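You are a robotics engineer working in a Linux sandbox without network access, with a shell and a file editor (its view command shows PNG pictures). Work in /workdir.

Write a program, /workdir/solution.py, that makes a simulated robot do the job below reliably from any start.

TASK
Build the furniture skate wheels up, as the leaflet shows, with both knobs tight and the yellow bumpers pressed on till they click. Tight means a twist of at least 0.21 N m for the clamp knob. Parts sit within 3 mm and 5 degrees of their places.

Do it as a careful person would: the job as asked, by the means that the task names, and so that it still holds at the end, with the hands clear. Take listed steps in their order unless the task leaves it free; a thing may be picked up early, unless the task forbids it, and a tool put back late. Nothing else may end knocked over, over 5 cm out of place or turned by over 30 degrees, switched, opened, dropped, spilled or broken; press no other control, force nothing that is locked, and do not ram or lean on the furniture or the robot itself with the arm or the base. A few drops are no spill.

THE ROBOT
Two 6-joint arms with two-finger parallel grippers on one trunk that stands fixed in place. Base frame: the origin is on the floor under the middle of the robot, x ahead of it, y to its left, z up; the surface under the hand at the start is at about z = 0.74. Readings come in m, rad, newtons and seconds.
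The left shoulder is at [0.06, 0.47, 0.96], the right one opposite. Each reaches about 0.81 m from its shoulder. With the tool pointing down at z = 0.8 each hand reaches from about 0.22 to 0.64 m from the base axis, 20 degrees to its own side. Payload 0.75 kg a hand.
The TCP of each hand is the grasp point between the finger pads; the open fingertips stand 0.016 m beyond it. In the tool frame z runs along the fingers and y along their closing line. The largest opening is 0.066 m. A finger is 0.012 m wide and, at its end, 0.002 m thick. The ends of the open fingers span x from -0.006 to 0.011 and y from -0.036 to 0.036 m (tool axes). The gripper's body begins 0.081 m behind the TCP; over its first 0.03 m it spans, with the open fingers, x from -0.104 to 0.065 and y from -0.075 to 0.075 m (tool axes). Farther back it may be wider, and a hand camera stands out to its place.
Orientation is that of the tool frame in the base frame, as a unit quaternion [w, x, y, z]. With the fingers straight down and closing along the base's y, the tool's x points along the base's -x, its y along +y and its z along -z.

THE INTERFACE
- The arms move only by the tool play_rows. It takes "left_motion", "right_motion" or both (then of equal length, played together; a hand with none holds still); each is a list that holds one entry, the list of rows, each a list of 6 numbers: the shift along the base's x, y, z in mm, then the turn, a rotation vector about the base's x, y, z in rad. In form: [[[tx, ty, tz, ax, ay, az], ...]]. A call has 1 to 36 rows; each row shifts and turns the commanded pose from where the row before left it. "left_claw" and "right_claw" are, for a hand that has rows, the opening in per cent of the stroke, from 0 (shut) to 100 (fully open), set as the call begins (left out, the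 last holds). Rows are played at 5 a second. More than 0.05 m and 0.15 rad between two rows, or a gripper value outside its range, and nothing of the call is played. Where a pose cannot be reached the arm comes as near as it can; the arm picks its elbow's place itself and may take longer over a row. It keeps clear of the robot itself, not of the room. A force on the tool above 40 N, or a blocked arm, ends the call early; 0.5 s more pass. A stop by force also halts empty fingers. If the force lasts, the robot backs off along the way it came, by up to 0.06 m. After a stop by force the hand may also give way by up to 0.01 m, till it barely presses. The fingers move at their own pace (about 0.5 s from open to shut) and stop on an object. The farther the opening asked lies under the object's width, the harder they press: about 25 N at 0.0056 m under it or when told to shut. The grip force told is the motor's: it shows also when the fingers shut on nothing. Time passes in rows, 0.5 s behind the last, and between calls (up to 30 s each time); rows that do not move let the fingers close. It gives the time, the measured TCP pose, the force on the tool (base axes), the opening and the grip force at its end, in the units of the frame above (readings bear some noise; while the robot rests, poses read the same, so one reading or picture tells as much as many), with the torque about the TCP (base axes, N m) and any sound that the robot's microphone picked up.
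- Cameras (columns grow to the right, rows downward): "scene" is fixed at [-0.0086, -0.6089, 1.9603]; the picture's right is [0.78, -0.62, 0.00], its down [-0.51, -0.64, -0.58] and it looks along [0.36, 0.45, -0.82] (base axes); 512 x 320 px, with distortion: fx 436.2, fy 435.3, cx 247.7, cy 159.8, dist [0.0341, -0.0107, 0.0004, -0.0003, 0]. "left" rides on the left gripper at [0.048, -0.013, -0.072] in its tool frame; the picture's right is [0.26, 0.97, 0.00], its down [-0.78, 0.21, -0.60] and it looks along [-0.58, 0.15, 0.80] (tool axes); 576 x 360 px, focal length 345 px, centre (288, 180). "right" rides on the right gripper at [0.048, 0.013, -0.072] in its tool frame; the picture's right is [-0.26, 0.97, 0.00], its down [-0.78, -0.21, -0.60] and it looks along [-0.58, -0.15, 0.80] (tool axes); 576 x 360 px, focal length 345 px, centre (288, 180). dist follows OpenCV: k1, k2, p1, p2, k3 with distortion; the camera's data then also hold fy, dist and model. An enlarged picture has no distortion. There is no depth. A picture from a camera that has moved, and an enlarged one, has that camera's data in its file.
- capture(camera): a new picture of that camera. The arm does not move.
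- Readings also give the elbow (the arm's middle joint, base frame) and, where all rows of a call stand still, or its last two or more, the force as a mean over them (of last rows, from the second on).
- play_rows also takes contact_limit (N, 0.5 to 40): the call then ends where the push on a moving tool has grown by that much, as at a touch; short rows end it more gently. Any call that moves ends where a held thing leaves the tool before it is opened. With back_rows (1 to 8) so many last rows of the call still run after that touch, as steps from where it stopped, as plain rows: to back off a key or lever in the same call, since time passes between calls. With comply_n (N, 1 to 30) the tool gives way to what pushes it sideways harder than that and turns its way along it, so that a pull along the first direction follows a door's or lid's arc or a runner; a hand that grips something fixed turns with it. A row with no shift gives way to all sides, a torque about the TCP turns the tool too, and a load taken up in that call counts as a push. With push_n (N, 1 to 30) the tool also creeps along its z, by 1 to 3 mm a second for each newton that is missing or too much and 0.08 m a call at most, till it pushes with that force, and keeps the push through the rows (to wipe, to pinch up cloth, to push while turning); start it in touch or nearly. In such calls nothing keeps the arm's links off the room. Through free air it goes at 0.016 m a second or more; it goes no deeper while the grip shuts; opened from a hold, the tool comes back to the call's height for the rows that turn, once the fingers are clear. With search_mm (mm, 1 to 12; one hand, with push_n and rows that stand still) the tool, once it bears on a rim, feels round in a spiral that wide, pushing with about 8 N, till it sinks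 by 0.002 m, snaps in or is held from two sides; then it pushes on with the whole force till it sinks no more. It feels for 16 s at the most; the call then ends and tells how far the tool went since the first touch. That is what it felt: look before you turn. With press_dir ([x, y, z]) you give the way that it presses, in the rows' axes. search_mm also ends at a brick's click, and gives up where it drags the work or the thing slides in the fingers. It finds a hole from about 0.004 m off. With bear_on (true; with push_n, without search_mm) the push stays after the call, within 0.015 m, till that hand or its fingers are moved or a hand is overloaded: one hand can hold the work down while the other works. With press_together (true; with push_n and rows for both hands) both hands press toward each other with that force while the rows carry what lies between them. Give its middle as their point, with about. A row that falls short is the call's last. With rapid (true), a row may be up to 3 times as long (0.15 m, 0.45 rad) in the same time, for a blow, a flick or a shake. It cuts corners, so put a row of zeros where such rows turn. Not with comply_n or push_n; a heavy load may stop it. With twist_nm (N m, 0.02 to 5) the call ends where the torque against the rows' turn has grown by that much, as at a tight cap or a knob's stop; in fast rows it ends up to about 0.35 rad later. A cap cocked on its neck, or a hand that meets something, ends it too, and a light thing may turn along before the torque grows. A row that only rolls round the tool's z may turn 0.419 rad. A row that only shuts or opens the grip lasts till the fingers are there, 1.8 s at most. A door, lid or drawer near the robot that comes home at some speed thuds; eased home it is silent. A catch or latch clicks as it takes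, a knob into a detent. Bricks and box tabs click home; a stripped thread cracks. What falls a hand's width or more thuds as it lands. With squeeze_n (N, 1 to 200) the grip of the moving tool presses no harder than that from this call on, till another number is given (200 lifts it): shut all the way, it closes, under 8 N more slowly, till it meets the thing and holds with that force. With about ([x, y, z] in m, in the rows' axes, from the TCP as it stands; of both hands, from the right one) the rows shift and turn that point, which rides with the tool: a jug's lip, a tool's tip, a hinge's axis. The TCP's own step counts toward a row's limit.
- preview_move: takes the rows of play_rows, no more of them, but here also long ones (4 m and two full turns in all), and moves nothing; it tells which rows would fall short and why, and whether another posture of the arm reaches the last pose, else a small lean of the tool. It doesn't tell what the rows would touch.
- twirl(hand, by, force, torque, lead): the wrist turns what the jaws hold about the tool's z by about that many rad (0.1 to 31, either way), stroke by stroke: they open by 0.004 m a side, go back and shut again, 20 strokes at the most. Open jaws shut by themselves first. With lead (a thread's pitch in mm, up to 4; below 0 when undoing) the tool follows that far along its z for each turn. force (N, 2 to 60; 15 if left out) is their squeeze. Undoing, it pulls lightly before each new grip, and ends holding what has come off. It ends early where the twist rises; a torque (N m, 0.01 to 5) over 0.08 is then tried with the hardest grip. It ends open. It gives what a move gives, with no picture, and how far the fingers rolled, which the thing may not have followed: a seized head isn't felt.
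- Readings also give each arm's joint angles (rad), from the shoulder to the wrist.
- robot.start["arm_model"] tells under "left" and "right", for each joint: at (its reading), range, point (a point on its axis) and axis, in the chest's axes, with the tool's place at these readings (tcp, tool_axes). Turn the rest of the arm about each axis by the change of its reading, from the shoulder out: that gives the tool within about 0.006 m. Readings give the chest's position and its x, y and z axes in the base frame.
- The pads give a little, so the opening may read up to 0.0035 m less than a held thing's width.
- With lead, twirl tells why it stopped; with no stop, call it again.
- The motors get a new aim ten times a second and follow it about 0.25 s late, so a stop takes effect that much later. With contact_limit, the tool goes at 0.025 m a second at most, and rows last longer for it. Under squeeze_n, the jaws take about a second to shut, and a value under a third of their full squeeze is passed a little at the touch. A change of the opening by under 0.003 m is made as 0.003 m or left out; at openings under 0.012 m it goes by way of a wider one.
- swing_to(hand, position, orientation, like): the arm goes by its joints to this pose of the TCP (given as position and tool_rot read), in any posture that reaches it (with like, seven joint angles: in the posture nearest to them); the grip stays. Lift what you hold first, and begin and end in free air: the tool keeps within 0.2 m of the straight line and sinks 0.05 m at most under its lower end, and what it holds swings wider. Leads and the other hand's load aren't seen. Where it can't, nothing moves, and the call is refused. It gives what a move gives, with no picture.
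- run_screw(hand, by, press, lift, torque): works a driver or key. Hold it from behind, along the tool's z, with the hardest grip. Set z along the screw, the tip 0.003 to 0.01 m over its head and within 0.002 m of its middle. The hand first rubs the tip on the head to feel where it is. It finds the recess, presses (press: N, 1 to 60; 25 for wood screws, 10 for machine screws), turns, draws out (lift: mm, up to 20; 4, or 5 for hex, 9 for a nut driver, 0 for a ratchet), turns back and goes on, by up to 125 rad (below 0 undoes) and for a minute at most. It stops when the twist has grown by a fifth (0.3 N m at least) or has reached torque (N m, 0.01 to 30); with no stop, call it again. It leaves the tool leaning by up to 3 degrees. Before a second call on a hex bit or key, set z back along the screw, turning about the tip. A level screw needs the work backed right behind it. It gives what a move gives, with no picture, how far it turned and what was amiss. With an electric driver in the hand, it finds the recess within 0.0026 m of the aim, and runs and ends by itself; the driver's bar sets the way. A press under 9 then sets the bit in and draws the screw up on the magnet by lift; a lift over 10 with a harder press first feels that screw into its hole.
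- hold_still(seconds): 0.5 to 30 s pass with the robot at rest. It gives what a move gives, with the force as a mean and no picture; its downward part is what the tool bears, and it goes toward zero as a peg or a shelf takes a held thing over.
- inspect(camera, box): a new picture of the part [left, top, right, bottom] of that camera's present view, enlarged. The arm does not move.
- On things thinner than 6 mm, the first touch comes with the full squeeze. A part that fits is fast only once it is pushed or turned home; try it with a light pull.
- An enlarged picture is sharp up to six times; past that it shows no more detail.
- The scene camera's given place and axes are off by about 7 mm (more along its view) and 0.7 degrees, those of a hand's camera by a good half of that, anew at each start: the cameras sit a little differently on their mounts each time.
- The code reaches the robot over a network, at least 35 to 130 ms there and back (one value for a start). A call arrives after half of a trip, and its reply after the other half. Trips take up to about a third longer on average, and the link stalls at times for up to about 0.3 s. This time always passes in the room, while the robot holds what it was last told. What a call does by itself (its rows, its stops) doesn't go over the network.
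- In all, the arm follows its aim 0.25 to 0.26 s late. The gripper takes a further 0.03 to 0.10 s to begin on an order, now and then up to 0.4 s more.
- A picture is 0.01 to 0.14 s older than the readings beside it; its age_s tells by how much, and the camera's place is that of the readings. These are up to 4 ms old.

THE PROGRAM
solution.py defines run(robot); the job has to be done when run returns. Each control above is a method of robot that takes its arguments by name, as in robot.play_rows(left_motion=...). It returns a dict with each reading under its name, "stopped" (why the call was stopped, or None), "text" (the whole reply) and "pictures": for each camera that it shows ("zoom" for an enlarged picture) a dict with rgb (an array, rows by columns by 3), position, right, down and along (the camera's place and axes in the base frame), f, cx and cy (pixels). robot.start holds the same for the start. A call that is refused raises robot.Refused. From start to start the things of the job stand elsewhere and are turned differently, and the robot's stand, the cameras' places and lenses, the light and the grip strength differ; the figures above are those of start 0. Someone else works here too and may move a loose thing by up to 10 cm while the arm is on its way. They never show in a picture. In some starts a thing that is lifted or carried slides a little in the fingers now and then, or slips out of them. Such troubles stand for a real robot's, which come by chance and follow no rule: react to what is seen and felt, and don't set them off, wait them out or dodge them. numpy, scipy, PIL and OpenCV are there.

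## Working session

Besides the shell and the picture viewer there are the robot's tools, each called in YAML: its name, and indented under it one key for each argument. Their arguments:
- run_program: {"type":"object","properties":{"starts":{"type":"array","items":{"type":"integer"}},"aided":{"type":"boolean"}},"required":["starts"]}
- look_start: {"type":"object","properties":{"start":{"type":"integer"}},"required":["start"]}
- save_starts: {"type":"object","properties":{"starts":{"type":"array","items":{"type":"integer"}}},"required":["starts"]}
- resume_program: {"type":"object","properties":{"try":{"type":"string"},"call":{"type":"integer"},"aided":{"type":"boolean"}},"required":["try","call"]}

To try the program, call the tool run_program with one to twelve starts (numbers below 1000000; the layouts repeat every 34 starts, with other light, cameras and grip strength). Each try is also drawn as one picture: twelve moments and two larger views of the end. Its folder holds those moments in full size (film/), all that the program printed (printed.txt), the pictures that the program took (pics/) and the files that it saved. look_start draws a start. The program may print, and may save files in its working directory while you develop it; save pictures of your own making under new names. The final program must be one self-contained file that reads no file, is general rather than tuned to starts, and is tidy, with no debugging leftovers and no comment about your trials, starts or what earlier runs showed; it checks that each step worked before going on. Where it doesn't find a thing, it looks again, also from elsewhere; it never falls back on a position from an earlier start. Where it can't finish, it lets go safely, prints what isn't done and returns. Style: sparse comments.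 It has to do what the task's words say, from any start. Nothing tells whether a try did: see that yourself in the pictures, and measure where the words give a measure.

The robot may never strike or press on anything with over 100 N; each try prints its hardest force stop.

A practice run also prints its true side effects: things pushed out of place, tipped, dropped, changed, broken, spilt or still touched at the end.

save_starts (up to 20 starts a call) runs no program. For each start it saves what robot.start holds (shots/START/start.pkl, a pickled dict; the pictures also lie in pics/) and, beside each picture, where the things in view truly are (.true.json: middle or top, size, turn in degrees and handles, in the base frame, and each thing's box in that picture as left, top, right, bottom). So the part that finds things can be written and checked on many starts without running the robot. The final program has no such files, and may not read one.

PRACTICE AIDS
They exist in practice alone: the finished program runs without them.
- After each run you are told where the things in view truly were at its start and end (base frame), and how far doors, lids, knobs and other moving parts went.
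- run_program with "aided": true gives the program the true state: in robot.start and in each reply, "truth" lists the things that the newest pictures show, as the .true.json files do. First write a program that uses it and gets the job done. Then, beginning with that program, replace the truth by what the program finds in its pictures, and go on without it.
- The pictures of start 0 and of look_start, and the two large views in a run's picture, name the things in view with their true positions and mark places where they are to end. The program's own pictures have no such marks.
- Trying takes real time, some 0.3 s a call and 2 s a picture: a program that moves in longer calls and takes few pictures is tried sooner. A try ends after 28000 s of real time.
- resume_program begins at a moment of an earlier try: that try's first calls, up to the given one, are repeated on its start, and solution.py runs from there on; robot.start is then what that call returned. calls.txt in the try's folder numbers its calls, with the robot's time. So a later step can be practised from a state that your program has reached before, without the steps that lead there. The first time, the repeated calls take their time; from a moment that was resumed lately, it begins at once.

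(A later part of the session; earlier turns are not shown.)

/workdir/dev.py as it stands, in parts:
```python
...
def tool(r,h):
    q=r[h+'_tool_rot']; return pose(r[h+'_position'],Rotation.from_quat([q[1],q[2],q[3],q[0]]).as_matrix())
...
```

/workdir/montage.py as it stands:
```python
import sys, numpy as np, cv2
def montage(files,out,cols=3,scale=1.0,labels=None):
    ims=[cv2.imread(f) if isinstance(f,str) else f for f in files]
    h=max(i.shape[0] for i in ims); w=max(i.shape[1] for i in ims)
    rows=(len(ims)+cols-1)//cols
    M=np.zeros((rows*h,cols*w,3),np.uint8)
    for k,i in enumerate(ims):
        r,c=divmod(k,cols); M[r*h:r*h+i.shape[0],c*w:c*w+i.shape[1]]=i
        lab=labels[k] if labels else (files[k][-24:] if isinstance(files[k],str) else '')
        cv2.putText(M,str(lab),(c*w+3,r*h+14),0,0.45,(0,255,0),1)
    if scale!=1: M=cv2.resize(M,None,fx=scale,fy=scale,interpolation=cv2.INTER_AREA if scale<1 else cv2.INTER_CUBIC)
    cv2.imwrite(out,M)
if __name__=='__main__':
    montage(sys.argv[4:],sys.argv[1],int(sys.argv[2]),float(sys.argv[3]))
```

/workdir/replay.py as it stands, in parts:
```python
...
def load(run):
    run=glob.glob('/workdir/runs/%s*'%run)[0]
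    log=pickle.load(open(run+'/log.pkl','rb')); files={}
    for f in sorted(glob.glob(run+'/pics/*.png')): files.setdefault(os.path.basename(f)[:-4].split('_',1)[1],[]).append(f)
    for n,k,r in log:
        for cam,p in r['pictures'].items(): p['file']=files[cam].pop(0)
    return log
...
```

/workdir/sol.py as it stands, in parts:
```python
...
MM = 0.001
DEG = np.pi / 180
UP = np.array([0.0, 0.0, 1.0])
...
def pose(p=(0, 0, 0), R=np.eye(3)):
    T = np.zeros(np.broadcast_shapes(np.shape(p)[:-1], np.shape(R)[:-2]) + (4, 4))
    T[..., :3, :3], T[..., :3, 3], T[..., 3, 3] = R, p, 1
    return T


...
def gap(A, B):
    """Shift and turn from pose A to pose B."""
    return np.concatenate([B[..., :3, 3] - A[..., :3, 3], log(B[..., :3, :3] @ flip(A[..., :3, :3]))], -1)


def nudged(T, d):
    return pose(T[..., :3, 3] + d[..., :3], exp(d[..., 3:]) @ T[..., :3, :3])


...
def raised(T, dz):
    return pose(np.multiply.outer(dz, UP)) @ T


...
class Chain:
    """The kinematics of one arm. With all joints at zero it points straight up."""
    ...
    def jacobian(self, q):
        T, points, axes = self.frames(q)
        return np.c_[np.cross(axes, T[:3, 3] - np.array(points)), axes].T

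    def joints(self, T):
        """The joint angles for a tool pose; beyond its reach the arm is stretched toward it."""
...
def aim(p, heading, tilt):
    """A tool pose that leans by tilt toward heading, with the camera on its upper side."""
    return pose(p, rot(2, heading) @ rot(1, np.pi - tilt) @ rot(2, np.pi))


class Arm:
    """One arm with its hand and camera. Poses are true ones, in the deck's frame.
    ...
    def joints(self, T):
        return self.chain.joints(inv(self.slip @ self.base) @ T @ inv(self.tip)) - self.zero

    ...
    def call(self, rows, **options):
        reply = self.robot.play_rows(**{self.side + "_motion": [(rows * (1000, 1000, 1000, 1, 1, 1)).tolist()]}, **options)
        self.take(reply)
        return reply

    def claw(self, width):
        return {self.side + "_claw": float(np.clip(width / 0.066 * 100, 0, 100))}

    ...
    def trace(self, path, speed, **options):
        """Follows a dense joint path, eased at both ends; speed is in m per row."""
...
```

```bash
cd /workdir && sed -n '/PLAN/,$p' runs/010_start1/printed.txt | grep -v ' look ' | sed 's/ eff.*//; s/shown 1.00 //' | cut -c1-150 | head -150
```

```text
 10  21.9 PLAN castor [-64.0 -85.0 0.0] right cost 0.5 from [-15.1 -235.2 -18.4]  lean 19 q [  29   33   97  -17   33 -137] -> lean 20 q [  47   40   
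 12  25.2   refit castor sc 0.91 n 203 at [-15.1 -235.0 -19.7] yaw 0 lean 0.6 x [-0.1 0.1 -1.2 -0.0 -0.2 0.1]
 14  27.9   at grasp miss [-2.2 -1.3 -1.2 -0.2 0.3 -0.0] F [-9.3, -4.9, 3.4] M [-0.08, 0.22, -0.12] w 65.9
 15  29.5   settle miss [2.5 2.3 1.7 0.4 -0.4 0.0] F [-2.9, 0.3, 4.0] M [-0.2, 0.07, 0.0] w 65.9
 16  31.1   settle miss [-0.3 -1.6 -0.6 -0.3 0.2 -0.1] F [2.2, 0.4, 4.8] M [-0.08, 0.21, -0.13] w 65.9
 17  32.8   width 0.0486
 20  35.4   held castor sc 0.92 n 187 at [-7.2 -231.5 26.4] yaw 0 lean 0.5 x [-0.3 0.2 -0.8 0.2 0.1 0.2]
swing 8
 22  36.9   held castor sc 0.92 n 189 at [-12.3 -232.2 25.2] yaw 0 lean 5.4 x [-0.0 -0.1 0.0 5.3 0.1 -0.1]
swing 25
 24  39.1   held castor sc 0.87 n 177 at [-15.0 -227.3 24.3] yaw -10 lean 8.0 x [-0.1 0.3 -0.3 5.3 -0.8 -0.7]
swing 0
 26  41.3   held castor sc 0.94 n 193 at [-10.0 -238.3 25.6] yaw -1 lean 4.8 x [-0.2 -0.0 0.2 -4.7 0.2 0.2]
 28  45.7   settle miss [-2.4 0.5 0.1 -0.2 -0.2 0.0] F [1.6, 2.1, 3.4] M [-0.11, 0.2, -0.09] w 48.7
 29  45.7   held castor sc 0.91 n 188 at [-61.1 -85.3 11.3] yaw 0 lean 0.3 x [0.1 0.0 -0.2 0.0 0.1 0.1]
 29  45.7   part off [-2.9 0.3 0.7 -0.1 -0.3 -0.1]
 30  47.6   settle miss [0.1 0.4 -0.9 0.2 0.1 0.0] F [1.5, 2.2, 3.1] M [-0.25, 0.08, 0.0] w 48.7
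 31  47.6   held castor sc 0.90 n 185 at [-63.9 -85.6 12.7] yaw -0 lean 0.3 x [-0.0 -0.0 0.0 0.0 -0.0 -0.0]
 31  47.6   part off [-0.1 0.6 -0.7 0.2 0.2 0.1]
 32  49.8   down miss [-0.8 -0.1 -0.3 -0.1 0.5 -0.0] F [-3.2, -2.2, 10.0] M [-0.14, 0.28, -0.1] w 48.6
 33  49.8   held castor sc 0.90 n 183 at [-64.0 -85.2 0.3] yaw 0 lean 0.9 x [0.0 -0.0 -0.0 0.1 1.2 0.1]
 33  49.8   part off [0.0 0.2 -0.3 -0.1 -0.9 -0.1]
 36  54.0   refit castor sc 0.91 n 185 at [-64.0 -85.0 -0.0] yaw 0 lean 0.4 x [-0.3 0.1 -0.3 0.2 -0.5 0.0]
 36  54.0   part off [0.0 0.0 0.0 -0.3 -0.3 -0.1]
 36  54.0 PLAN castor [64.0 -85.0 0.0] right cost 0.5 from [111.2 -311.6 -18.4]  lean 25 q [  18   47   73  -20   40 -135] -> lean 25 q [  39   58   4
 38  57.0   refit castor sc 0.99 n 223 at [110.8 -312.1 -20.0] yaw 166 lean 0.5 x [0.0 -0.2 -1.6 -0.4 0.7 -0.1]
 40  59.7   at grasp miss [0.6 0.8 0.5 -0.0 0.4 -0.1] F [-13.7, -4.3, 3.0] M [-0.04, 0.07, -0.05] w 65.7
 41  61.5   width 0.0489
 44  67.3   settle miss [-3.0 2.4 0.2 -0.2 -0.3 0.5] F [1.4, 2.6, 2.6] M [-0.05, 0.24, -0.1] w 48.7
 45  67.3   held castor sc 0.84 n 211 at [66.8 -87.3 10.7] yaw 179 lean 0.8 x [0.5 0.2 -1.2 0.5 0.4 0.0]
 45  67.3   part off [-2.8 2.3 1.3 -0.5 -0.7 0.5]
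 46  69.3   settle miss [-0.6 -0.1 2.6 0.2 0.1 -0.3] F [4.3, 3.5, 2.0] M [-0.06, 0.25, -0.12] w 48.6
 47  70.9   settle miss [5.5 -0.8 3.6 0.1 -0.3 -0.0] F [0.3, 2.5, 0.7] M [0.09, 0.12, 0.0] w 48.6
 48  72.5   settle miss [-3.2 2.2 -4.5 -0.4 0.2 0.1] F [1.9, 2.7, 3.6] M [-0.06, 0.24, -0.07] w 48.6
 49  72.5   held castor sc 0.85 n 217 at [67.5 -87.1 16.4] yaw 180 lean 0.7 x [0.1 -0.0 0.3 0.7 0.2 -0.0]
 49  72.5   part off [-3.5 2.1 -4.4 -0.7 0.1 0.1]
 50  74.6   settle miss [0.4 2.2 3.8 0.4 -0.1 0.4] F [3.5, 2.6, 2.4] M [-0.03, 0.25, -0.09] w 48.6
 51  76.3   settle miss [-1.4 -2.0 -0.7 -0.1 0.1 -0.3] F [-7.7, -6.5, 1.3] M [0.04, -0.01, 0.01] w 48.6
 52  77.9   settle miss [0.7 -0.2 4.2 0.3 -0.0 -0.1] F [5.4, 5.5, 1.8] M [-0.14, 0.19, -0.08] w 48.6
 53  77.9   held castor sc 0.85 n 214 at [62.6 -84.2 8.1] yaw -180 lean 0.5 x [-0.1 0.0 -0.2 0.8 0.3 0.1]
 53  77.9   part off [1.4 -0.8 3.9 -0.4 -0.3 -0.1]
 54  79.8   settle miss [-0.1 0.7 -1.3 -0.1 -0.2 -0.0] F [-0.2, -0.2, 1.2] M [-0.05, 0.14, -0.04] w 48.6
 55  81.5   settle miss [-1.6 -1.8 -5.4 -0.1 0.5 -0.2] F [4.2, 3.5, 1.9] M [-0.05, 0.27, -0.07] w 48.6
 56  83.1   settle miss [1.3 -0.0 1.0 -0.1 -0.3 0.3] F [4.7, 3.9, 2.3] M [-0.05, 0.22, -0.1] w 48.6
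 57  83.1   held castor sc 0.85 n 215 at [62.7 -85.2 10.6] yaw 180 lean 0.3 x [0.0 -0.0 0.1 -0.1 0.0 -0.0]
 57  83.1   part off [1.3 0.2 1.4 -0.2 -0.1 0.3]
 58  85.0   settle miss [0.9 1.5 2.7 0.2 0.1 -0.3] F [3.2, 2.8, 0.8] M [-0.01, 0.19, -0.1] w 48.6
 59  86.6   settle miss [0.0 0.0 0.6 0.4 -0.5 0.3] F [-16.2, -13.5, -0.1] M [0.11, -0.07, 0.05] w 48.6
 60  88.2   settle miss [0.3 -1.5 1.9 -0.3 0.3 -0.1] F [7.3, 6.8, 1.2] M [-0.09, 0.25, -0.08] w 48.6
 61  88.2   held castor sc 0.85 n 214 at [63.8 -83.0 10.7] yaw -180 lean 0.2 x [0.0 0.0 0.0 0.2 -0.0 0.0]
 61  88.2   part off [0.2 -2.0 1.3 -0.2 0.2 -0.0]
 62  90.1   settle miss [0.4 2.1 1.0 0.0 -0.2 0.0] F [6.9, 4.3, 0.9] M [-0.06, 0.21, -0.09] w 48.6
 63  91.8   settle miss [-0.7 -1.8 -6.3 -0.1 0.4 0.0] F [4.8, 4.6, 1.6] M [-0.05, 0.26, -0.06] w 48.6
 64  93.4   settle miss [-0.7 0.9 -1.1 -0.2 -0.1 0.1] F [-1.8, -0.2, 2.1] M [-0.05, 0.21, -0.11] w 48.6
 65  95.2   down miss [-0.3 -0.6 -0.4 0.2 0.2 0.1] F [-0.5, -0.1, 7.2] M [-0.09, 0.43, -0.05] w 48.6
 66  95.2   held castor sc 0.85 n 203 at [64.3 -84.4 0.5] yaw 180 lean 0.0 x [0.0 -0.0 0.0 -0.0 0.1 -0.1]
 66  95.2   part off [-0.3 -0.6 -0.5 0.0 0.0 0.1]
 69  99.1   refit castor sc 0.91 n 180 at [64.4 -84.3 -0.5] yaw -180 lean 0.4 x [0.3 0.0 -1.1 0.1 0.4 0.1]
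 69  99.1   part off [-0.4 -0.7 0.5 -0.1 -0.4 -0.0]
 69  99.1 PLAN keeper bar [0.0 -85.0 2.0] right cost 0.5 from [-20.7 -374.2 -18.7]  lean 21 q [  14   31  108  -25   25 -127] -> lean 20 q [  42   52 
 71 102.3   refit keeper bar sc 1.00 n 145 at [-21.7 -374.4 -20.9] yaw 163 lean 0.5 x [-1.0 -0.2 -2.2 -0.2 0.3 0.1]
 73 105.2   at grasp miss [0.9 -1.1 0.2 0.0 -0.0 -0.0] F [-9.1, -2.3, 4.4] M [-0.19, 0.16, 0.06] w 49.6
 74 106.2   width 0.0312
 77 112.3   settle miss [-1.2 1.3 1.3 -0.0 -0.4 -0.3] F [2.7, 2.3, 2.6] M [-0.12, 0.21, -0.07] w 31.2
 78 112.3   held keeper bar sc 0.90 n 161 at [0.5 -86.3 29.7] yaw -180 lean 1.0 x [0.1 0.1 -1.2 0.0 0.7 0.3]
 78 112.3   part off [-0.5 1.3 3.3 0.1 -1.0 -0.3]
 79 114.2   settle miss [1.8 0.9 1.8 0.3 0.0 0.3] F [2.9, 3.5, 2.5] M [-0.08, 0.25, -0.05] w 31.2
 80 115.8   settle miss [-1.7 -0.5 -1.5 -0.4 -0.2 -0.0] F [0.0, 0.3, 2.7] M [-0.08, 0.25, -0.14] w 31.2
 81 117.4   settle miss [1.6 1.4 3.4 0.5 -0.4 0.1] F [-10.0, -9.1, 1.9] M [0.19, -0.08, 0.02] w 31.2
 82 117.4   held keeper bar sc 0.87 n 157 at [-1.6 -86.3 29.8] yaw 180 lean 0.4 x [-0.0 0.0 0.0 0.2 -0.1 -0.0]
 82 117.4   part off [1.6 1.3 3.2 0.3 -0.3 0.0]
 83 119.4   settle miss [-0.7 -2.5 -2.5 -0.5 0.4 -0.3] F [0.5, 1.0, 3.2] M [-0.03, 0.18, -0.07] w 31.2
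 84 121.1   settle miss [-1.2 0.1 -0.9 0.1 0.3 0.1] F [4.4, 3.8, 3.4] M [-0.08, 0.2, -0.1] w 31.2
 85 122.7   settle miss [0.3 1.1 -0.0 -0.2 -0.2 0.0] F [2.0, 1.5, 2.8] M [-0.14, 0.21, -0.09] w 31.2
 86 122.7   held keeper bar sc 0.91 n 164 at [-0.4 -86.1 33.0] yaw 180 lean 0.4 x [0.0 -0.0 -0.0 -0.0 0.0 0.0]
 86 122.7   part off [0.4 1.1 0.0 -0.1 -0.3 0.1]
 87 124.6   settle miss [0.0 -1.5 -1.5 0.1 0.2 0.1] F [1.7, 1.9, 3.8] M [-0.17, 0.08, -0.07] w 31.2
 88 126.2   settle miss [3.4 3.8 4.9 0.4 -0.6 -0.1] F [-11.6, -10.0, 1.0] M [0.18, -0.09, 0.07] w 31.2
 89 127.9   settle miss [-2.3 -2.3 -4.1 -0.3 0.7 0.2] F [1.8, 2.1, 4.0] M [-0.09, 0.2, -0.13] w 31.2
 90 127.9   held keeper bar sc 0.91 n 164 at [2.9 -82.8 36.9] yaw 180 lean 0.8 x [0.4 -0.1 0.3 -0.6 0.2 0.0]
 90 127.9   part off [-2.9 -2.2 -3.9 0.5 0.6 0.1]
 91 129.7   settle miss [-1.0 -1.3 0.4 -0.2 -0.1 -0.2] F [0.8, 0.5, 2.3] M [0.06, 0.06, -0.06] w 31.2
 92 131.3   settle miss [1.2 -0.7 2.0 0.3 -0.2 0.1] F [-0.3, 0.6, 1.8] M [-0.06, 0.23, -0.11] w 31.2
 93 132.9   settle miss [0.2 1.9 0.3 -0.0 0.1 -0.2] F [2.5, 3.2, 1.9] M [-0.16, 0.15, -0.06] w 31.2
 94 132.9   held keeper bar sc 0.89 n 161 at [-0.5 -86.9 32.6] yaw -180 lean 0.8 x [-0.4 0.1 -0.3 0.6 -0.2 -0.0]
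 94 132.9   part off [0.5 1.9 0.4 -0.7 0.1 -0.1]
 95 134.8   settle miss [-0.1 -0.3 -0.5 -0.1 -0.1 0.1] F [0.2, 0.8, 2.3] M [-0.07, 0.19, -0.06] w 31.2
 96 137.4   down miss [-6.0 -1.0 -13.0 -0.7 1.3 0.1] F [-0.4, -0.2, 14.6] M [-0.16, 0.35, -0.11] w 31.2
 97 137.4   held keeper bar sc 0.74 n 111 shown 0.99 at [10.0 -83.3 18.5] yaw 180 lean 24.9 x [6.6 0.3 2.3 4.0 10.9 -0.6]
 97 137.4   part off [-10.0 -1.7 -16.5 -4.9 -24.4 0.1]
100 141.2   refit keeper bar sc 0.65 n 99 at [7.5 -83.4 19.6] yaw 178 lean 27.8 x [-2.3 -0.1 1.0 -0.7 3.2 -1.3]
100 141.2   part off [-7.5 -1.6 -17.6 -4.5 -27.5 1.7]
100 141.2 PLAN bumper [-87.0 -137.0 0.0] right cost 0.5 from [-104.1 -225.7 -18.1]  lean 20 q [ 35  44  81  -7  73 -17] -> lean 20 q [ 42  56  53  -6 
102 146.2   refit bumper sc 1.00 n 63 at [-104.0 -224.6 -20.5] yaw -4 lean 0.8 x [0.1 1.1 -2.4 0.3 -0.3 0.2]
104 149.0   at grasp miss [-0.0 -1.1 0.5 -0.1 0.4 -0.3] F [2.6, 1.9, 2.7] M [-0.03, 0.2, -0.07] w 53.2
105 150.0   width 0.0307
108 155.2   settle miss [0.9 2.4 2.5 0.0 -0.1 -0.1] F [7.0, 7.4, 5.3] M [-0.09, 0.29, -0.03] w 33.5
109 155.2   held bumper sc 0.93 n 63 shown 0.97 at [-88.8 -139.6 10.3] yaw -0 lean 0.8 x [0.1 -0.1 -2.5 0.8 0.3 0.2]
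109 155.2   part off [1.8 2.6 6.2 -0.8 -0.3 0.0]
110 157.1   settle miss [-2.3 -0.1 -2.9 0.0 0.5 0.2] F [1.8, 2.1, 4.3] M [-0.08, 0.27, -0.05] w 33.5
111 158.7   settle miss [0.3 2.5 2.1 0.1 -0.4 0.1] F [-9.6, -7.8, 1.9] M [0.23, -0.07, -0.03] w 33.5
112 160.3   settle miss [-1.7 -0.9 -1.0 -0.0 0.1 -0.3] F [0.3, -0.1, 2.4] M [0.08, 0.09, 0.0] w 33.5
113 160.3   held bumper sc 0.96 n 65 shown 0.97 at [-85.1 -136.3 17.2] yaw 2 lean 1.2 x [0.1 0.1 -0.3 -1.0 0.8 1.6]
113 160.3   part off [-1.9 -0.7 -0.7 1.0 -0.7 -0.0]
114 162.4   settle miss [1.9 2.7 2.0 0.4 0.0 0.2] F [-8.6, -7.8, 2.0] M [0.23, -0.03, 0.03] w 33.5
115 164.0   settle miss [0.5 -2.1 -1.8 -0.3 0.0 -0.1] F [1.8, 1.1, 3.4] M [-0.04, 0.22, -0.05] w 33.5
116 165.6   settle miss [-1.6 -1.4 0.4 -0.0 -0.1 -0.1] F [-1.4, -1.3, 4.3] M [-0.09, 0.23, -0.01] w 33.5
117 165.6   held bumper sc 0.97 n 66 shown 0.96 at [-85.4 -135.4 16.1] yaw 3 lean 0.5 x [0.0 -0.0 -0.0 -0.4 0.2 1.0]
117 165.6   part off [-1.6 -1.6 0.4 0.4 -0.3 0.0]
118 167.4   settle miss [1.5 0.8 -0.5 0.1 -0.1 0.1] F [-3.4, -2.9, 2.9] M [-0.03, 0.21, -0.06] w 33.5
119 169.1   settle miss [0.1 0.7 1.3 -0.0 -0.1 0.1] F [-7.4, -5.1, 2.6] M [0.17, -0.03, 0.0] w 33.5
120 170.7   settle miss [-0.3 1.3 0.2 -0.0 -0.2 0.2] F [-10.4, -9.9, 1.9] M [0.25, -0.11, 0.03] w 33.5
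121 170.7   held bumper sc 0.95 n 65 shown 0.97 at [-86.5 -138.4 15.9] yaw 4 lean 0.4 x [0.0 0.0 -0.1 0.4 -0.3 1.0]
121 170.7   part off [-0.5 1.4 0.6 -0.4 0.1 -0.0]
122 172.6   settle miss [-0.1 -2.5 -1.8 -0.2 0.2 0.0] F [-4.7, -3.4, 2.6] M [0.03, 0.15, -0.04] w 33.5
123 174.2   settle miss [0.1 1.7 1.7 0.3 0.1 -0.2] F [2.8, 3.9, 3.5] M [-0.06, 0.24, -0.06] w 33.5
124 175.8   settle miss [-0.7 -1.7 -1.1 -0.1 0.1 -0.0] F [-3.7, -3.9, 3.4] M [0.13, -0.12, -0.06] w 33.5
125 175.8   held bumper sc 0.98 n 67 shown 0.97 at [-86.6 -135.4 17.8] yaw 4 lean 0.2 x [-0.0 -0.0 0.1 -0.4 0.0 0.4]
125 175.8   part off [-0.4 -1.6 -1.3 0.2 0.2 0.0]
126 177.7   settle miss [0.3 -0.5 -0.4 0.0 -0.3 0.1] F [-5.5, -5.8, 1.8] M [0.08, 0.11, -0.01] w 33.5
127 179.3   settle miss [-0.5 -0.8 1.8 0.1 0.1 -0.1] F [-3.7, -2.5, 2.3] M [-0.09, 0.22, -0.02] w 33.5
128 180.9   settle miss [1.9 1.8 0.4 0.1 -0.1 0.1] F [-10.6, -9.3, 1.2] M [0.22, -0.07, 0.02] w 33.5
129 183.0   down miss [-1.8 -1.4 -1.9 -0.2 0.4 0.0] F [-15.2, -12.2, 4.9] M [-0.12, 0.27, -0.07] w 33.5
130 183.0   held bumper sc 0.93 n 65 shown 0.96 at [-85.8 -136.4 1.9] yaw 5 lean 3.4 x [-0.4 -0.5 -0.1 -3.2 1.8 0.4]
130 183.0   part off [-1.2 -0.6 -1.9 3.1 -1.5 0.0]
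131 184.2   press 6 miss [-1.4 -1.3 0.2 -0.5 -0.0 0.3] F [11.1, 8.7, 2.3] M [-0.25, 0.13, 0.01] w 33.5
132 185.2   press 12 miss [-1.2 -1.2 0.3 -0.9 0.0 0.5] F [14.7, 12.0, 2.8] M [-0.21, 0.06, 0.03] w 33.5
133 186.2   press 18 miss [-1.2 -1.4 1.2 -1.4 -0.2 0.9] F [0.9, -1.0, 11.9] M [-0.32, 0.07, 0.01] w 33.5
134 ! None ['heard: snap']
134 187.3   press 24 miss [-1.3 -0.6 2.8 -1.4 -0.6 0.9] F [-3.2, -6.6, 26.9] M [-0.58, 0.11, 0.05] w 33.5
135 188.3   press 30 miss [-1.5 -0.6 3.0 -2.2 -1.0 1.6] F [5.4, 0.0, 23.7] M [-0.56, 0.14, 0.1] w 33.5
136 188.3   held bumper sc 0.88 n 61 shown 0.97 at [-86.5 -136.3 -2.0] yaw 3 lean 1.2 x [0.1 0.1 0.8 1.3 -1.7 0.2]
136 188.3   part off [-0.5 -0.7 2.0 -0.5 -1.1 0.0]
140 192.4   refit bumper sc 1.00 n 63 at [-86.6 -137.1 -2.3] yaw 4 lean 0.6 x [-0.3 -0.5 -0.3 -1.1 -1.0 0.5]
140 192.4   part off [-0.4 0.1 2.3 0.6 -0.1 -0.0]
140 192.4 PLAN clamp knob [0.0 -85.0 14.0] right cost 0.5 from [62.7 -387.9 -18.1]  lean 20 q [  13   42   83  -21   44 -113] -> lean 20 q [  44   51 
142 196.1   refit clamp knob sc 0.73 n 35 at [61.7 -388.5 -19.2] yaw 30 lean 2.3 x [-1.0 -1.2 -1.1 1.6 0.1 -5.8]
144 198.6   at grasp miss [0.9 -1.2 0.1 -0.1 -0.0 -0.4] F [-10.3, -2.3, 3.3] M [0.03, 0.22, -0.1] w 49.3
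145 199.6   width 0.03
148 205.9   settle miss [1.0 1.6 5.3 0.2 -0.7 0.1] F [5.1, 7.1, 6.3] M [-0.12, 0.2, -0.11] w 30.0
149 205.9   held clamp knob sc 0.63 n 33 at [0.4 -87.5 25.2] yaw 51 lean 2.1 x [1.4 -0.4 -1.9 -0.8 0.1 -2.7]
149 205.9   part off [-0.4 2.5 7.8 1.4 -1.5 -0.0]
150 207.7   settle miss [1.0 1.6 1.3 0.2 -0.4 0.1] F [2.8, 3.0, 4.3] M [-0.11, 0.24, -0.12] w 30.0
151 209.3   settle miss [2.0 0.5 4.0 0.1 -0.2 -0.1] F [4.5, 5.6, 1.9] M [-0.08, 0.27, -0.11] w 30.0
152 210.9   settle miss [-1.7 -2.3 -3.0 -0.3 0.5 0.2] F [2.1, 2.0, 3.5] M [-0.1, 0.21, -0.1] w 30.0
153 210.9   held clamp knob sc 0.78 n 41 at [1.5 -83.0 36.9] yaw 51 lean 0.9 x [-0.1 -0.1 -0.1 0.1 1.2 -0.0]
153 210.9   part off [-1.5 -2.0 -3.9 -0.9 0.1 -0.0]
154 212.8   settle miss [1.6 0.7 -0.6 0.3 -0.2 0.1] F [-2.1, -1.3, 2.2] M [0.05, 0.14, -0.04] w 30.0
155 214.5   settle miss [0.1 2.8 1.2 -0.1 -0.2 0.0] F [-5.5, -5.8, 2.9] M [-0.01, 0.12, -0.05] w 30.0
156 216.1   settle miss [-1.5 -1.6 -2.6 -0.1 0.5 -0.3] F [-3.8, -3.2, 1.1] M [0.18, 0.03, 0.02] w 30.0
```

```bash
cd /workdir && cat > jointlog.py <<'E'
from dev import *
import replay
def commands(log,side):
    st=log[0][2]; ch=Chain(st['arm_model'][side],st['chest position']); C=tool(st,side); out=[]
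    for i,(n,k,r) in enumerate(log):
        if n=='play_rows' and side+'_motion' in k:
            cs=[]
            for row in k[side+'_motion'][0]: C=nudged(C,np.array(row)/(1000,1000,1000,1,1,1)); cs.append(ch.joints(C))
            out.append((i,np.array(cs),ch.joints(tool(r,side)),r))
            if r['stopped']: C=tool(r,side)
    return out
E
cat > t.py <<'E'
from jointlog import *
log=replay.load('010_start1'); ref=None; f=lambda v:' '.join('%4.0f'%x for x in v*1000)
for i,c,q,r in commands(log,'right'):
    if 43<i<65 or 76<i<96:
        if i in(44,77): ref=q; print()
        print(i,len(c),'c0',f(c[0]-ref),'| c',f(c[-1]-ref),'| q',f(q-ref),'| e',f(c[-1]-q))
E
python3 t.py
```

```text
44 5 c0    3  -65   50    3  -51    6 | c   -4  -27   61  -12  -66   14 | q    0    0    0    0    0    0 | e   -4  -27   61  -12  -66   14
46 5 c0   17  -76   70  -25  -62   18 | c    6  -38   81  -32  -77   26 | q   10   -6   19  -21  -15    7 | e   -4  -32   62  -12  -62   19
47 5 c0   17  -81   57  -15  -50   17 | c    6  -44   84  -30  -73   29 | q   17  -23   56  -22  -26   23 | e  -11  -20   28   -8  -48    7
48 5 c0    6  -38   22  -11  -38    2 | c   -0  -32   50  -26  -60   17 | q    3  -18   19  -12  -12    2 | e   -3  -14   31  -13  -48   15
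50 5 c0   21  -30   20  -32  -32   21 | c   10  -24   49  -38  -53   28 | q   12   -5   21  -31   -5   21 | e   -3  -19   28   -8  -48    7
51 5 c0   21  -62    6  -16  -29    1 | c   10  -27   43  -31  -53   18 | q   13    1   -5  -21    2    4 | e   -3  -28   47  -10  -56   13
52 5 c0   20  -73   49  -21  -36   17 | c    9  -36   62  -34  -60   25 | q   15   -3   19  -29  -10   16 | e   -5  -33   44   -5  -50    9
54 5 c0   21  -70   12  -34  -22    9 | c   10  -36   50  -42  -47   25 | q   14   -5    6  -32    7   11 | e   -3  -30   44  -10  -53   15
55 5 c0   23  -69   14  -37  -26   21 | c   12  -33   51  -47  -50   31 | q   17   -4   -6  -39    9   13 | e   -5  -29   57   -7  -59   18
56 5 c0   22  -71   52  -29  -33   20 | c   11  -32   64  -44  -56   34 | q   16   -3   10  -33    5   21 | e   -5  -29   54  -11  -61   13
58 5 c0   22  -61   20  -30  -27   10 | c   11  -29   53  -46  -50   26 | q   15   -6   22  -39   -5   13 | e   -5  -22   32   -6  -45   13
59 5 c0   22  -32    0  -26  -12   10 | c   11  -22   30  -41  -34   25 | q   16   14  -28  -31   36    9 | e   -5  -36   59  -10  -70   16
60 5 c0   22  -71   41  -34  -42   16 | c   11  -34   55  -45  -58   29 | q   18   -1    9  -37   -5   20 | e   -7  -33   45   -8  -52    9
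62 5 c0   19  -72   18  -28  -27    7 | c    9  -37   55  -44  -52   24 | q   12   -9   22  -34   -5   14 | e   -4  -28   33   -9  -47   10
63 5 c0   22  -55    7  -30  -23    9 | c   11  -31   43  -45  -47   25 | q   18   -8   -2  -39   10   15 | e   -7  -24   44   -7  -57   10
64 5 c0   19  -63   43  -28  -38    9 | c    9  -28   55  -43  -57   25 | q   12   -7   11  -31   -1   13 | e   -3  -22   44  -12  -57   12

77 5 c0    6  -57   10    7  -31   -1 | c   -5  -17   40   -8  -53   14 | q    0    0    0    0    0    0 | e   -5  -17   40   -8  -53   14
79 5 c0   13  -69   46  -22  -52   32 | c    2  -29   56  -28  -66   38 | q   10  -15   27  -26  -17   36 | e   -7  -15   29   -1  -49    3
80 5 c0    9  -66   15   -4  -41   10 | c   -1  -27   46  -19  -64   25 | q    3  -10    6   -8  -10   13 | e   -4  -17   40  -11  -54   12
81 5 c0   14  -70   47  -24  -46   29 | c    3  -30   57  -30  -68   36 | q    8   -8   17  -20   -7   25 | e   -5  -22   39  -10  -61   10
83 5 c0   14  -70   17  -15  -44   19 | c    3  -31   49  -30  -66   35 | q    9  -12    9  -19  -13   23 | e   -6  -18   40  -11  -53   12
84 5 c0   12  -68   20  -16  -37   21 | c    1  -28   50  -31  -59   36 | q    8   -8    5  -26   -3   28 | e   -6  -20   45   -5  -56    8
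85 5 c0   12  -70   39  -10  -39   17 | c    1  -29   55  -25  -61   32 | q    5  -13   18  -14  -10   21 | e   -4  -16   37  -11  -51   11
87 5 c0   15  -67   22  -27  -41   27 | c    4  -28   53  -33  -63   37 | q   11  -10    9  -27   -6   31 | e   -7  -17   44   -6  -57    6
88 5 c0   10  -70   50  -12  -46   16 | c    1  -29   59  -27  -68   31 | q    6  -17   41  -20  -20   23 | e   -5  -12   19   -8  -48    9
89 5 c0   14  -54    2  -15  -37   21 | c    3  -23   33  -30  -59   35 | q   10  -11    3  -29   -9   34 | e   -7  -12   30   -0  -50    1
91 5 c0    5  -71   51    1  -64   11 | c   -2  -31   61  -14  -78   26 | q    5  -14   22   -9  -27   20 | e   -7  -17   39   -5  -51    6
92 5 c0   10  -77   61  -12  -57   27 | c   -1  -37   70  -20  -80   33 | q    8  -15   28  -17  -24   31 | e  -10  -22   43   -3  -56    2
93 5 c0    5  -81   51   -2  -62   13 | c   -4  -41   73  -18  -85   29 | q    3  -26   45  -15  -39   23 | e   -7  -15   28   -3  -46    5
95 5 c0   12  -34   16  -19  -36   17 | c    1  -27   43  -24  -57   31 | q    8  -10   10  -18   -7   25 | e   -7  -16   33   -6  -50    6
```

```bash
cd /workdir && cat > t.py <<'E'
from jointlog import *
log=replay.load('010_start1'); ref=None; f=lambda v,s=1000,p='%4.0f':' '.join(p%x for x in v*s)
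st=log[0][2]; ch=Chain(st['arm_model']['right'],st['chest position'])
for i,c,q,r in commands(log,'right'):
    if 43<i<65 or 128<i<138 or i in (14,15,16,32,40):
        tau=-ch.jacobian(q).T@np.r_[r['right_force'],r['right_wrist_torque']]
        ja=np.array(r['right_joint angles'])[[0,1,3,4,5,6]]
        print(i,'e',f(c[-1]-q),'| tau',f(tau,1,'%5.2f'),'| cart',f(gap(ch.tool(q),ch.tool(c[-1])),1000,'%5.1f'))
print(q,ja,log[50][2]['text'])
E
python3 t.py
```

```text
14 e   -8    5   -2   -2  -44   -2 | tau  0.32 -0.23 -3.25 -0.27 -2.00 -0.09 | cart   7.7   2.1   0.6  24.5 -30.3   5.2
15 e   -7    5   11    0  -47   -3 | tau -0.76  1.44  0.07 -0.02 -0.34  0.07 | cart   3.5   0.7  -3.3  21.4 -20.2   6.1
16 e   -8    6   11   -2  -43   -2 | tau  0.43  2.55  1.98  0.13  0.37 -0.10 | cart   3.2  -0.9  -4.0  16.5 -17.2   4.9
32 e   -4    8   16   -6  -46   10 | tau -0.18  4.62  1.56  0.01 -0.40 -0.07 | cart   1.6   0.8  -6.5  20.1 -10.4   1.6
40 e   -3    2   -3   -6  -38    4 | tau  0.62 -0.67 -3.76 -0.22 -2.51 -0.02 | cart   7.4   1.8   2.7  14.4 -35.2   7.6
44 e   -4  -27   61  -12  -66   14 | tau -0.79  1.83  1.38 -0.15  0.48 -0.07 | cart   2.0  -1.3   0.1  18.3 -26.3   6.8
46 e   -4  -32   62  -12  -62   19 | tau -0.17  1.81  1.85  0.05  0.91 -0.08 | cart   1.5  -1.4   2.7  21.5 -25.4   2.1
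47 e  -11  -20   28   -8  -48    7 | tau -1.21  0.66  0.68 -0.35  0.43 -0.04 | cart   7.0  -2.3   6.3  23.7 -30.7   1.0
48 e   -3  -14   31  -13  -48   15 | tau -0.69  2.51  1.85 -0.03  0.62 -0.04 | cart   3.9   0.1   1.7  17.4 -27.7   2.0
50 e   -3  -19   28   -8  -48    7 | tau -0.02  1.92  1.72  0.08  0.73 -0.06 | cart   4.3   2.2   5.6  23.6 -30.6   9.8
51 e   -3  -28   47  -10  -56   13 | tau  0.62 -0.45 -1.91 -0.05 -1.77 -0.01 | cart   2.9   0.3   4.8  22.6 -28.7   5.4
52 e   -5  -33   44   -5  -50    9 | tau -0.86  1.97  2.30  0.05  1.32 -0.01 | cart   3.5   0.0   9.1  27.1 -28.9   4.5
54 e   -3  -30   44  -10  -53   15 | tau  0.07  0.60  0.22  0.01 -0.12 -0.01 | cart   3.5   0.8   7.8  26.2 -32.0   4.1
55 e   -5  -29   57   -7  -59   18 | tau -0.25  1.69  1.75  0.03  0.90 -0.04 | cart   1.9  -1.0   2.3  23.9 -22.9   1.3
56 e   -5  -29   54  -11  -61   13 | tau -0.25  2.10  2.11  0.09  1.06 -0.06 | cart   3.0  -1.1   3.4  21.5 -27.9   6.7
58 e   -5  -22   32   -6  -45   13 | tau -0.22  0.93  1.18 -0.05  0.68 -0.08 | cart   4.0   0.4   6.0  24.5 -26.6   1.1
59 e   -5  -36   59  -10  -70   16 | tau  1.19 -2.73 -4.92 -0.29 -3.84 -0.01 | cart   4.0   0.5   6.6  30.8 -35.6   6.6
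60 e   -7  -33   45   -8  -52    9 | tau -0.85  1.86  2.60  0.01  1.70 -0.03 | cart   4.3  -1.1   8.5  24.7 -30.3   5.0
62 e   -4  -28   33   -9  -47   10 | tau  0.32  1.45  2.10  0.23  1.31 -0.05 | cart   4.6   1.0   9.5  25.2 -33.5   5.6
63 e   -7  -24   44   -7  -57   10 | tau -0.63  1.64  1.92 -0.03  1.12 -0.03 | cart   4.0  -0.7   3.2  23.8 -26.6   5.8
64 e   -3  -22   44  -12  -57   12 | tau -0.44  0.96  0.20 -0.17 -0.33 -0.07 | cart   3.1   0.1   2.1  20.0 -27.9   7.4
129 e    3   -1   -0  -21  -25   12 | tau -0.05 -0.88 -4.70 -0.36 -4.29 -0.01 | cart   5.5   1.7  -0.4   1.6 -35.1   1.9
131 e    6  -18   23  -14  -25   10 | tau  0.16  3.17  4.29  0.42  2.30  0.01 | cart   0.7   1.1   2.7   3.0 -25.3   3.3
132 e   11  -14   19  -10  -22    9 | tau  0.01  4.29  5.92  0.46  3.30  0.02 | cart  -1.5   3.7   1.8   3.7 -21.1   8.5
133 e   16   14   15   -7  -22    7 | tau  0.67  5.77  2.46  0.66 -0.92 -0.02 | cart  -6.1   3.6 -11.4 -10.4  -0.7  14.5
134 e   19   35   17    1  -36    8 | tau  1.51 12.06  3.71  1.33 -3.27 -0.01 | cart  -9.6   4.6 -23.5 -11.1  11.5  14.8
135 e   25   25   19   -2  -40   12 | tau  1.64 12.21  6.12  1.39 -1.00  0.04 | cart  -9.8   8.0 -19.2  -5.7  -0.1  17.8
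137 e   11  -11   -3  -31  -14   11 | tau  0.24 -5.60 -5.87 -0.73 -2.50  0.01 | cart   4.9   3.5   6.4  -3.2 -43.5  11.3
[ 0.68  1.13  0.45  0.01  1.71 -1.23] [ 0.73  0.95  0.94 -0.11  1.54 -0.27] time: 74.6
left_position: [0.3629, 0.4194, 1.0533]
left_tool_rot: [0.07, -0.315, 0.946, -0.037]
left_force: [0.8, 0.1, -0.4]
left_wrist_torque: [-0.01, 0.01, -0.01]
left_gripper_width: 0.0659
left_grip_force: 0.0
left_joint angles: [0.164, -0.274, 0.0, 1.894, 0.002, 1.367, 0.806]
left_elbow: [0.0358, 0.474, 1.265]
right_position: [0.5933, -0.1039, 0.8244]
right_tool_rot: [0.004, 0.974, -0.011, 0.228]
right_force: [3.5, 2.6, 2.4]
right_wrist_torque: [-0.03, 0.25, -0.09]
right_gripper_width: 0.0486
right_grip_force: 30.3
right_joint angles: [0.693, 1.004, 0.0, 0.792, -0.353, 1.016, -2.292]
right_elbow: [0.2791, -0.288, 1.071]
right joints allow a turn about the tool's z of: [5.236, -0.698]
chest position: [0.0, 0.0001, 0.9599]
chest axes: [[1.0, 0.0, 0.0], [0.0, 1.0, 0.0], [0.0, 0.0, 1.0]]
```

```bash
cd /workdir && cat > exp.py <<'E'

def experiment(robot):
    arm=Arm(robot,'right',robot.start); ch=arm.chain
    T=aim(np.array([0.6,-0.105,0.84]),0,25*DEG)
    arm.trace(np.linspace(arm.q,arm.joints(T@pose(UP*-0.04)),30),0.03,**arm.claw(0.05))
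    C=[arm.command]; q0=ch.joints(T)
    f=lambda v,p='%4.0f':' '.join(p%x for x in v*1000)
    def go(tag,*poses):
        rows=[]
        for P in poses: rows.append(gap(C[0],P)); C[0]=P
        r=arm.call(np.array(rows)); print(tag,'c',f(ch.joints(C[0])-q0),'|q',f(arm.q-q0,'%5.1f'),'|p',f(gap(T,arm.read)[:3],'%5.1f'),'|F',r['right_force'])
    back=lambda d:T@pose(UP*-d*MM)
    for k in range(5):
        go('A0',back(20),back(40),back(40)); go('A1',*[back(d) for d in (30,20,12,6,2,0)])
    go('B',T); go('B',T,T,T,T,T)
    for k in range(4):
        go('A2',*[back(d) for d in (20,40,40,30,20,12,6,2,0)])
    for k in range(1,7): go('D',raised(T,-2*k*MM))
    for k in range(5,-14,-2): go('U',raised(T,-2*k*MM))
    go('A2',*[back(d) for d in (20,40,40,30,20,12,6,2,0)])
    for j,step,seq in ((0,2,(1,2,3,4,5,6,5,4,3,2,1,0,-1,-2)),(4,4,(1,2,3,4,5,4,3,2,1,0,-1,-2,-3)),(2,5,(-1,-2,-3,-2,-1,0,1,2,3,4,5,6,7))):
        for k in seq: go('J%d'%(j+1),ch.tool(q0+np.eye(6)[j]*k*step/1000))
        go('A2',*[back(d) for d in (20,40,40,30,20,12,6,2,0)])
E
cat sol.py trace.py exp.py > solution.py; python3 -c "import solution"
```

```text
(no output)
```

run_program:
  starts: [1]

```text
start 1: the program ran to its end; ended at 89 s after 77 calls; force stops 0; side effects: none; picture: runs/011_start1/film.png
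truly, at the start (base frame, m): castor middle [0.52, 0.215, 0.775], turned -90.0 degrees; castor middle [0.654, 0.25, 0.775], turned 108.0 degrees; castor middle [0.52, -0.255, 0.775], turned -90.0 degrees; castor middle [0.647, -0.332, 0.775], turned -104.0 degrees; keeper bar middle [0.562, 0.375, 0.76], turned 71.0 degrees; keeper bar middle [0.514, -0.395, 0.76], turned 73.0 degrees; corner bumper middle [0.398, 0.215, 0.764], turned -145.0 degrees; corner bumper middle [0.364, 0.352, 0.757], turned -180.0 degrees; corner bumper middle [0.43, -0.245, 0.764], turned 90.0 degrees; corner bumper middle [0.357, -0.333, 0.75], turned 144.0 degrees; clamp knob middle [0.667, 0.321, 0.767], turned -139.0 degrees; clamp knob middle [0.597, -0.41, 0.767], turned 86.0 degrees; castor wheel middle [0.52, 0.215, 0.788], turned to 0.0 degrees (shut 0.0, open 360.0); skate deck middle [0.535, -0.02, 0.777], turned -90.0 degrees; skate job board middle [0.535, -0.02, 0.752], turned -90.0 degrees; castor wheel middle [0.654, 0.25, 0.788], turned to -0.0 degrees (shut 0.0, open 360.0)
truly, at the end (base frame, m): castor middle [0.52, 0.215, 0.775], turned -90.0 degrees; castor middle [0.654, 0.25, 0.775], turned 108.0 degrees; castor middle [0.52, -0.255, 0.775], turned -90.0 degrees; castor middle [0.647, -0.332, 0.775], turned -104.0 degrees; keeper bar middle [0.562, 0.375, 0.76], turned 71.0 degrees; keeper bar middle [0.514, -0.395, 0.76], turned 73.0 degrees; corner bumper middle [0.398, 0.215, 0.764], turned -145.0 degrees; corner bumper middle [0.364, 0.352, 0.757], turned -180.0 degrees; corner bumper middle [0.43, -0.245, 0.764], turned 90.0 degrees; corner bumper middle [0.357, -0.333, 0.75], turned 144.0 degrees; clamp knob middle [0.667, 0.321, 0.767], turned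 -139.0 degrees; clamp knob middle [0.597, -0.41, 0.767], turned 86.0 degrees; skate deck middle [0.535, -0.02, 0.777], turned -90.0 degrees; skate job board middle [0.535, -0.02, 0.752], turned -90.0 degrees; castor wheel middle [0.52, -0.255, 0.788], turned to 0.0 degrees (shut 0.0, open 360.0); skate leaflet middle [0.807, -0.031, 0.873], turned -91.0 degrees
truly, parts that move: castor wheel turns from 0 (shut) to 360 (open) degrees: 0 at the start, 0 to 0 on the way, 0 at the end; castor wheel turns from 0 (shut) to 360 (open) degrees: -0 at the start, -0 to -0 on the way, -0 at the end; castor wheel turns from 0 (shut) to 360 (open) degrees: 0 at the start, 0 to 0 on the way, 0 at the end; castor wheel turns from 0 (shut) to 360 (open) degrees: 0 at the start, 0 to 0 on the way, 0 at the end; castor wheel turns from 0 (shut) to 360 (open) degrees: 0 at the start, 0 to 0 on the way, 0 at the end
  0    0   -0    8    0 |q   6.0  22.6 -34.4  -1.2  61.0  -0.6 |p  -6.2  -2.3  -5.6 |F [3.7, 2.8, 1.2]
J5 c   -0    0    0   -0    4    0 |q   6.8  18.8 -22.8  -2.8  50.7   3.4 |p  -6.6  -2.0  -6.7 |F [-13.1, -10.7, 1.5]
J5 c   -0    0    0    0    0    0 |q   6.7  19.0 -24.4  -2.6  52.1   2.8 |p  -6.5  -2.0  -6.3 |F [-16.2, -14.4, 0.0]
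J5 c   -0    0    0   -0   -4    0 |q   6.5  20.9 -27.6  -1.4  46.7  -3.3 |p  -5.5  -0.9  -6.2 |F [-8.1, -4.7, 1.2]
J5 c   -0    0    0   -0   -8    0 |q   6.1  22.7 -32.5  -2.0  45.1  -5.7 |p  -4.4  -0.4  -5.5 |F [0.1, -0.5, 1.8]
J5 c   -0    0    0   -0  -12    0 |q   5.6  20.7 -29.3  -0.4  42.4  -6.1 |p  -4.4  -0.4  -5.3 |F [-17.8, -13.5, -0.5]
A2 c    0    0    0    0    0    0 |q   7.1  22.2 -34.0  -3.9  51.7  -3.4 |p  -5.1  -0.8  -4.9 |F [-17.9, -15.6, 0.4]
J3 c    0    0   -5    0    0    0 |q   7.3  30.3 -53.7  -4.2  64.5  -4.8 |p  -4.2  -0.4  -3.8 |F [-17.6, -15.5, 1.3]
J3 c    0    0  -10    0    0    0 |q   6.7  30.8 -45.9  -1.7  47.3  -6.3 |p  -3.4   0.9  -6.1 |F [0.1, 0.1, 0.1]
J3 c   -0   -0  -15   -0   -0    0 |q   6.1  30.5 -46.4  -1.3  45.1  -6.8 |p  -2.8   1.0  -5.6 |F [11.6, 10.3, 0.9]
J3 c    0    0  -10    0    0    0 |q   6.9  31.0 -29.3  -2.8  44.4  -0.9 |p  -5.9  -1.1 -11.9 |F [-10.0, -8.0, -2.5]
J3 c    0    0   -5    0    0    0 |q   6.5  31.3 -29.6  -1.1  42.9  -1.6 |p  -5.7  -0.9 -12.0 |F [13.0, 11.0, -0.7]
J3 c   -0    0    0    0    0    0 |q   6.6  30.2 -11.0  -2.1  36.5   4.3 |p  -8.0  -2.7 -17.5 |F [1.2, 0.9, -2.0]
J3 c   -0    0    5    0    0    0 |q   7.0  29.5  -9.9  -3.6  37.3   3.0 |p  -8.2  -2.9 -17.4 |F [11.3, 9.6, -1.5]
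J3 c    0   -0   10   -0   -0    0 |q   6.1  31.9 -11.0  -0.2  41.7   0.6 |p  -8.9  -3.6 -18.9 |F [16.8, 14.0, -2.2]
J3 c   -0    0   15   -0    0    0 |q   6.8  30.2   1.3  -3.5  35.9   4.8 |p -10.1  -4.5 -21.7 |F [16.3, 13.7, -1.0]
J3 c    0   -0   20   -0   -0    0 |q   6.6  30.2   1.4  -3.2  38.3   2.1 |p -10.4  -4.9 -21.8 |F [-3.7, -2.3, -2.5]
J3 c    0    0   25   -0   -0    0 |q   6.3  30.5   3.0  -1.8  37.8   1.7 |p -10.7  -5.1 -22.6 |F [15.5, 11.8, -1.3]
J3 c    0    0   30    0    0    0 |q   6.2  30.7   1.9  -1.4  44.3   0.3 |p -11.4  -5.9 -22.7 |F [4.4, 3.6, -1.0]
J3 c   -0    0   35    0    0    0 |q   6.3  29.9  15.9  -2.9  36.7  -0.2 |p -12.8  -7.0 -26.6 |F [7.8, 5.7, -1.7]
A2 c    0    0    0    0    0    0 |q   7.8  11.4 -11.3  -3.0  43.7   1.9 |p  -7.3  -1.6  -5.6 |F [-16.9, -13.2, 1.6]








































calls 78 time 89 cpu 1
```

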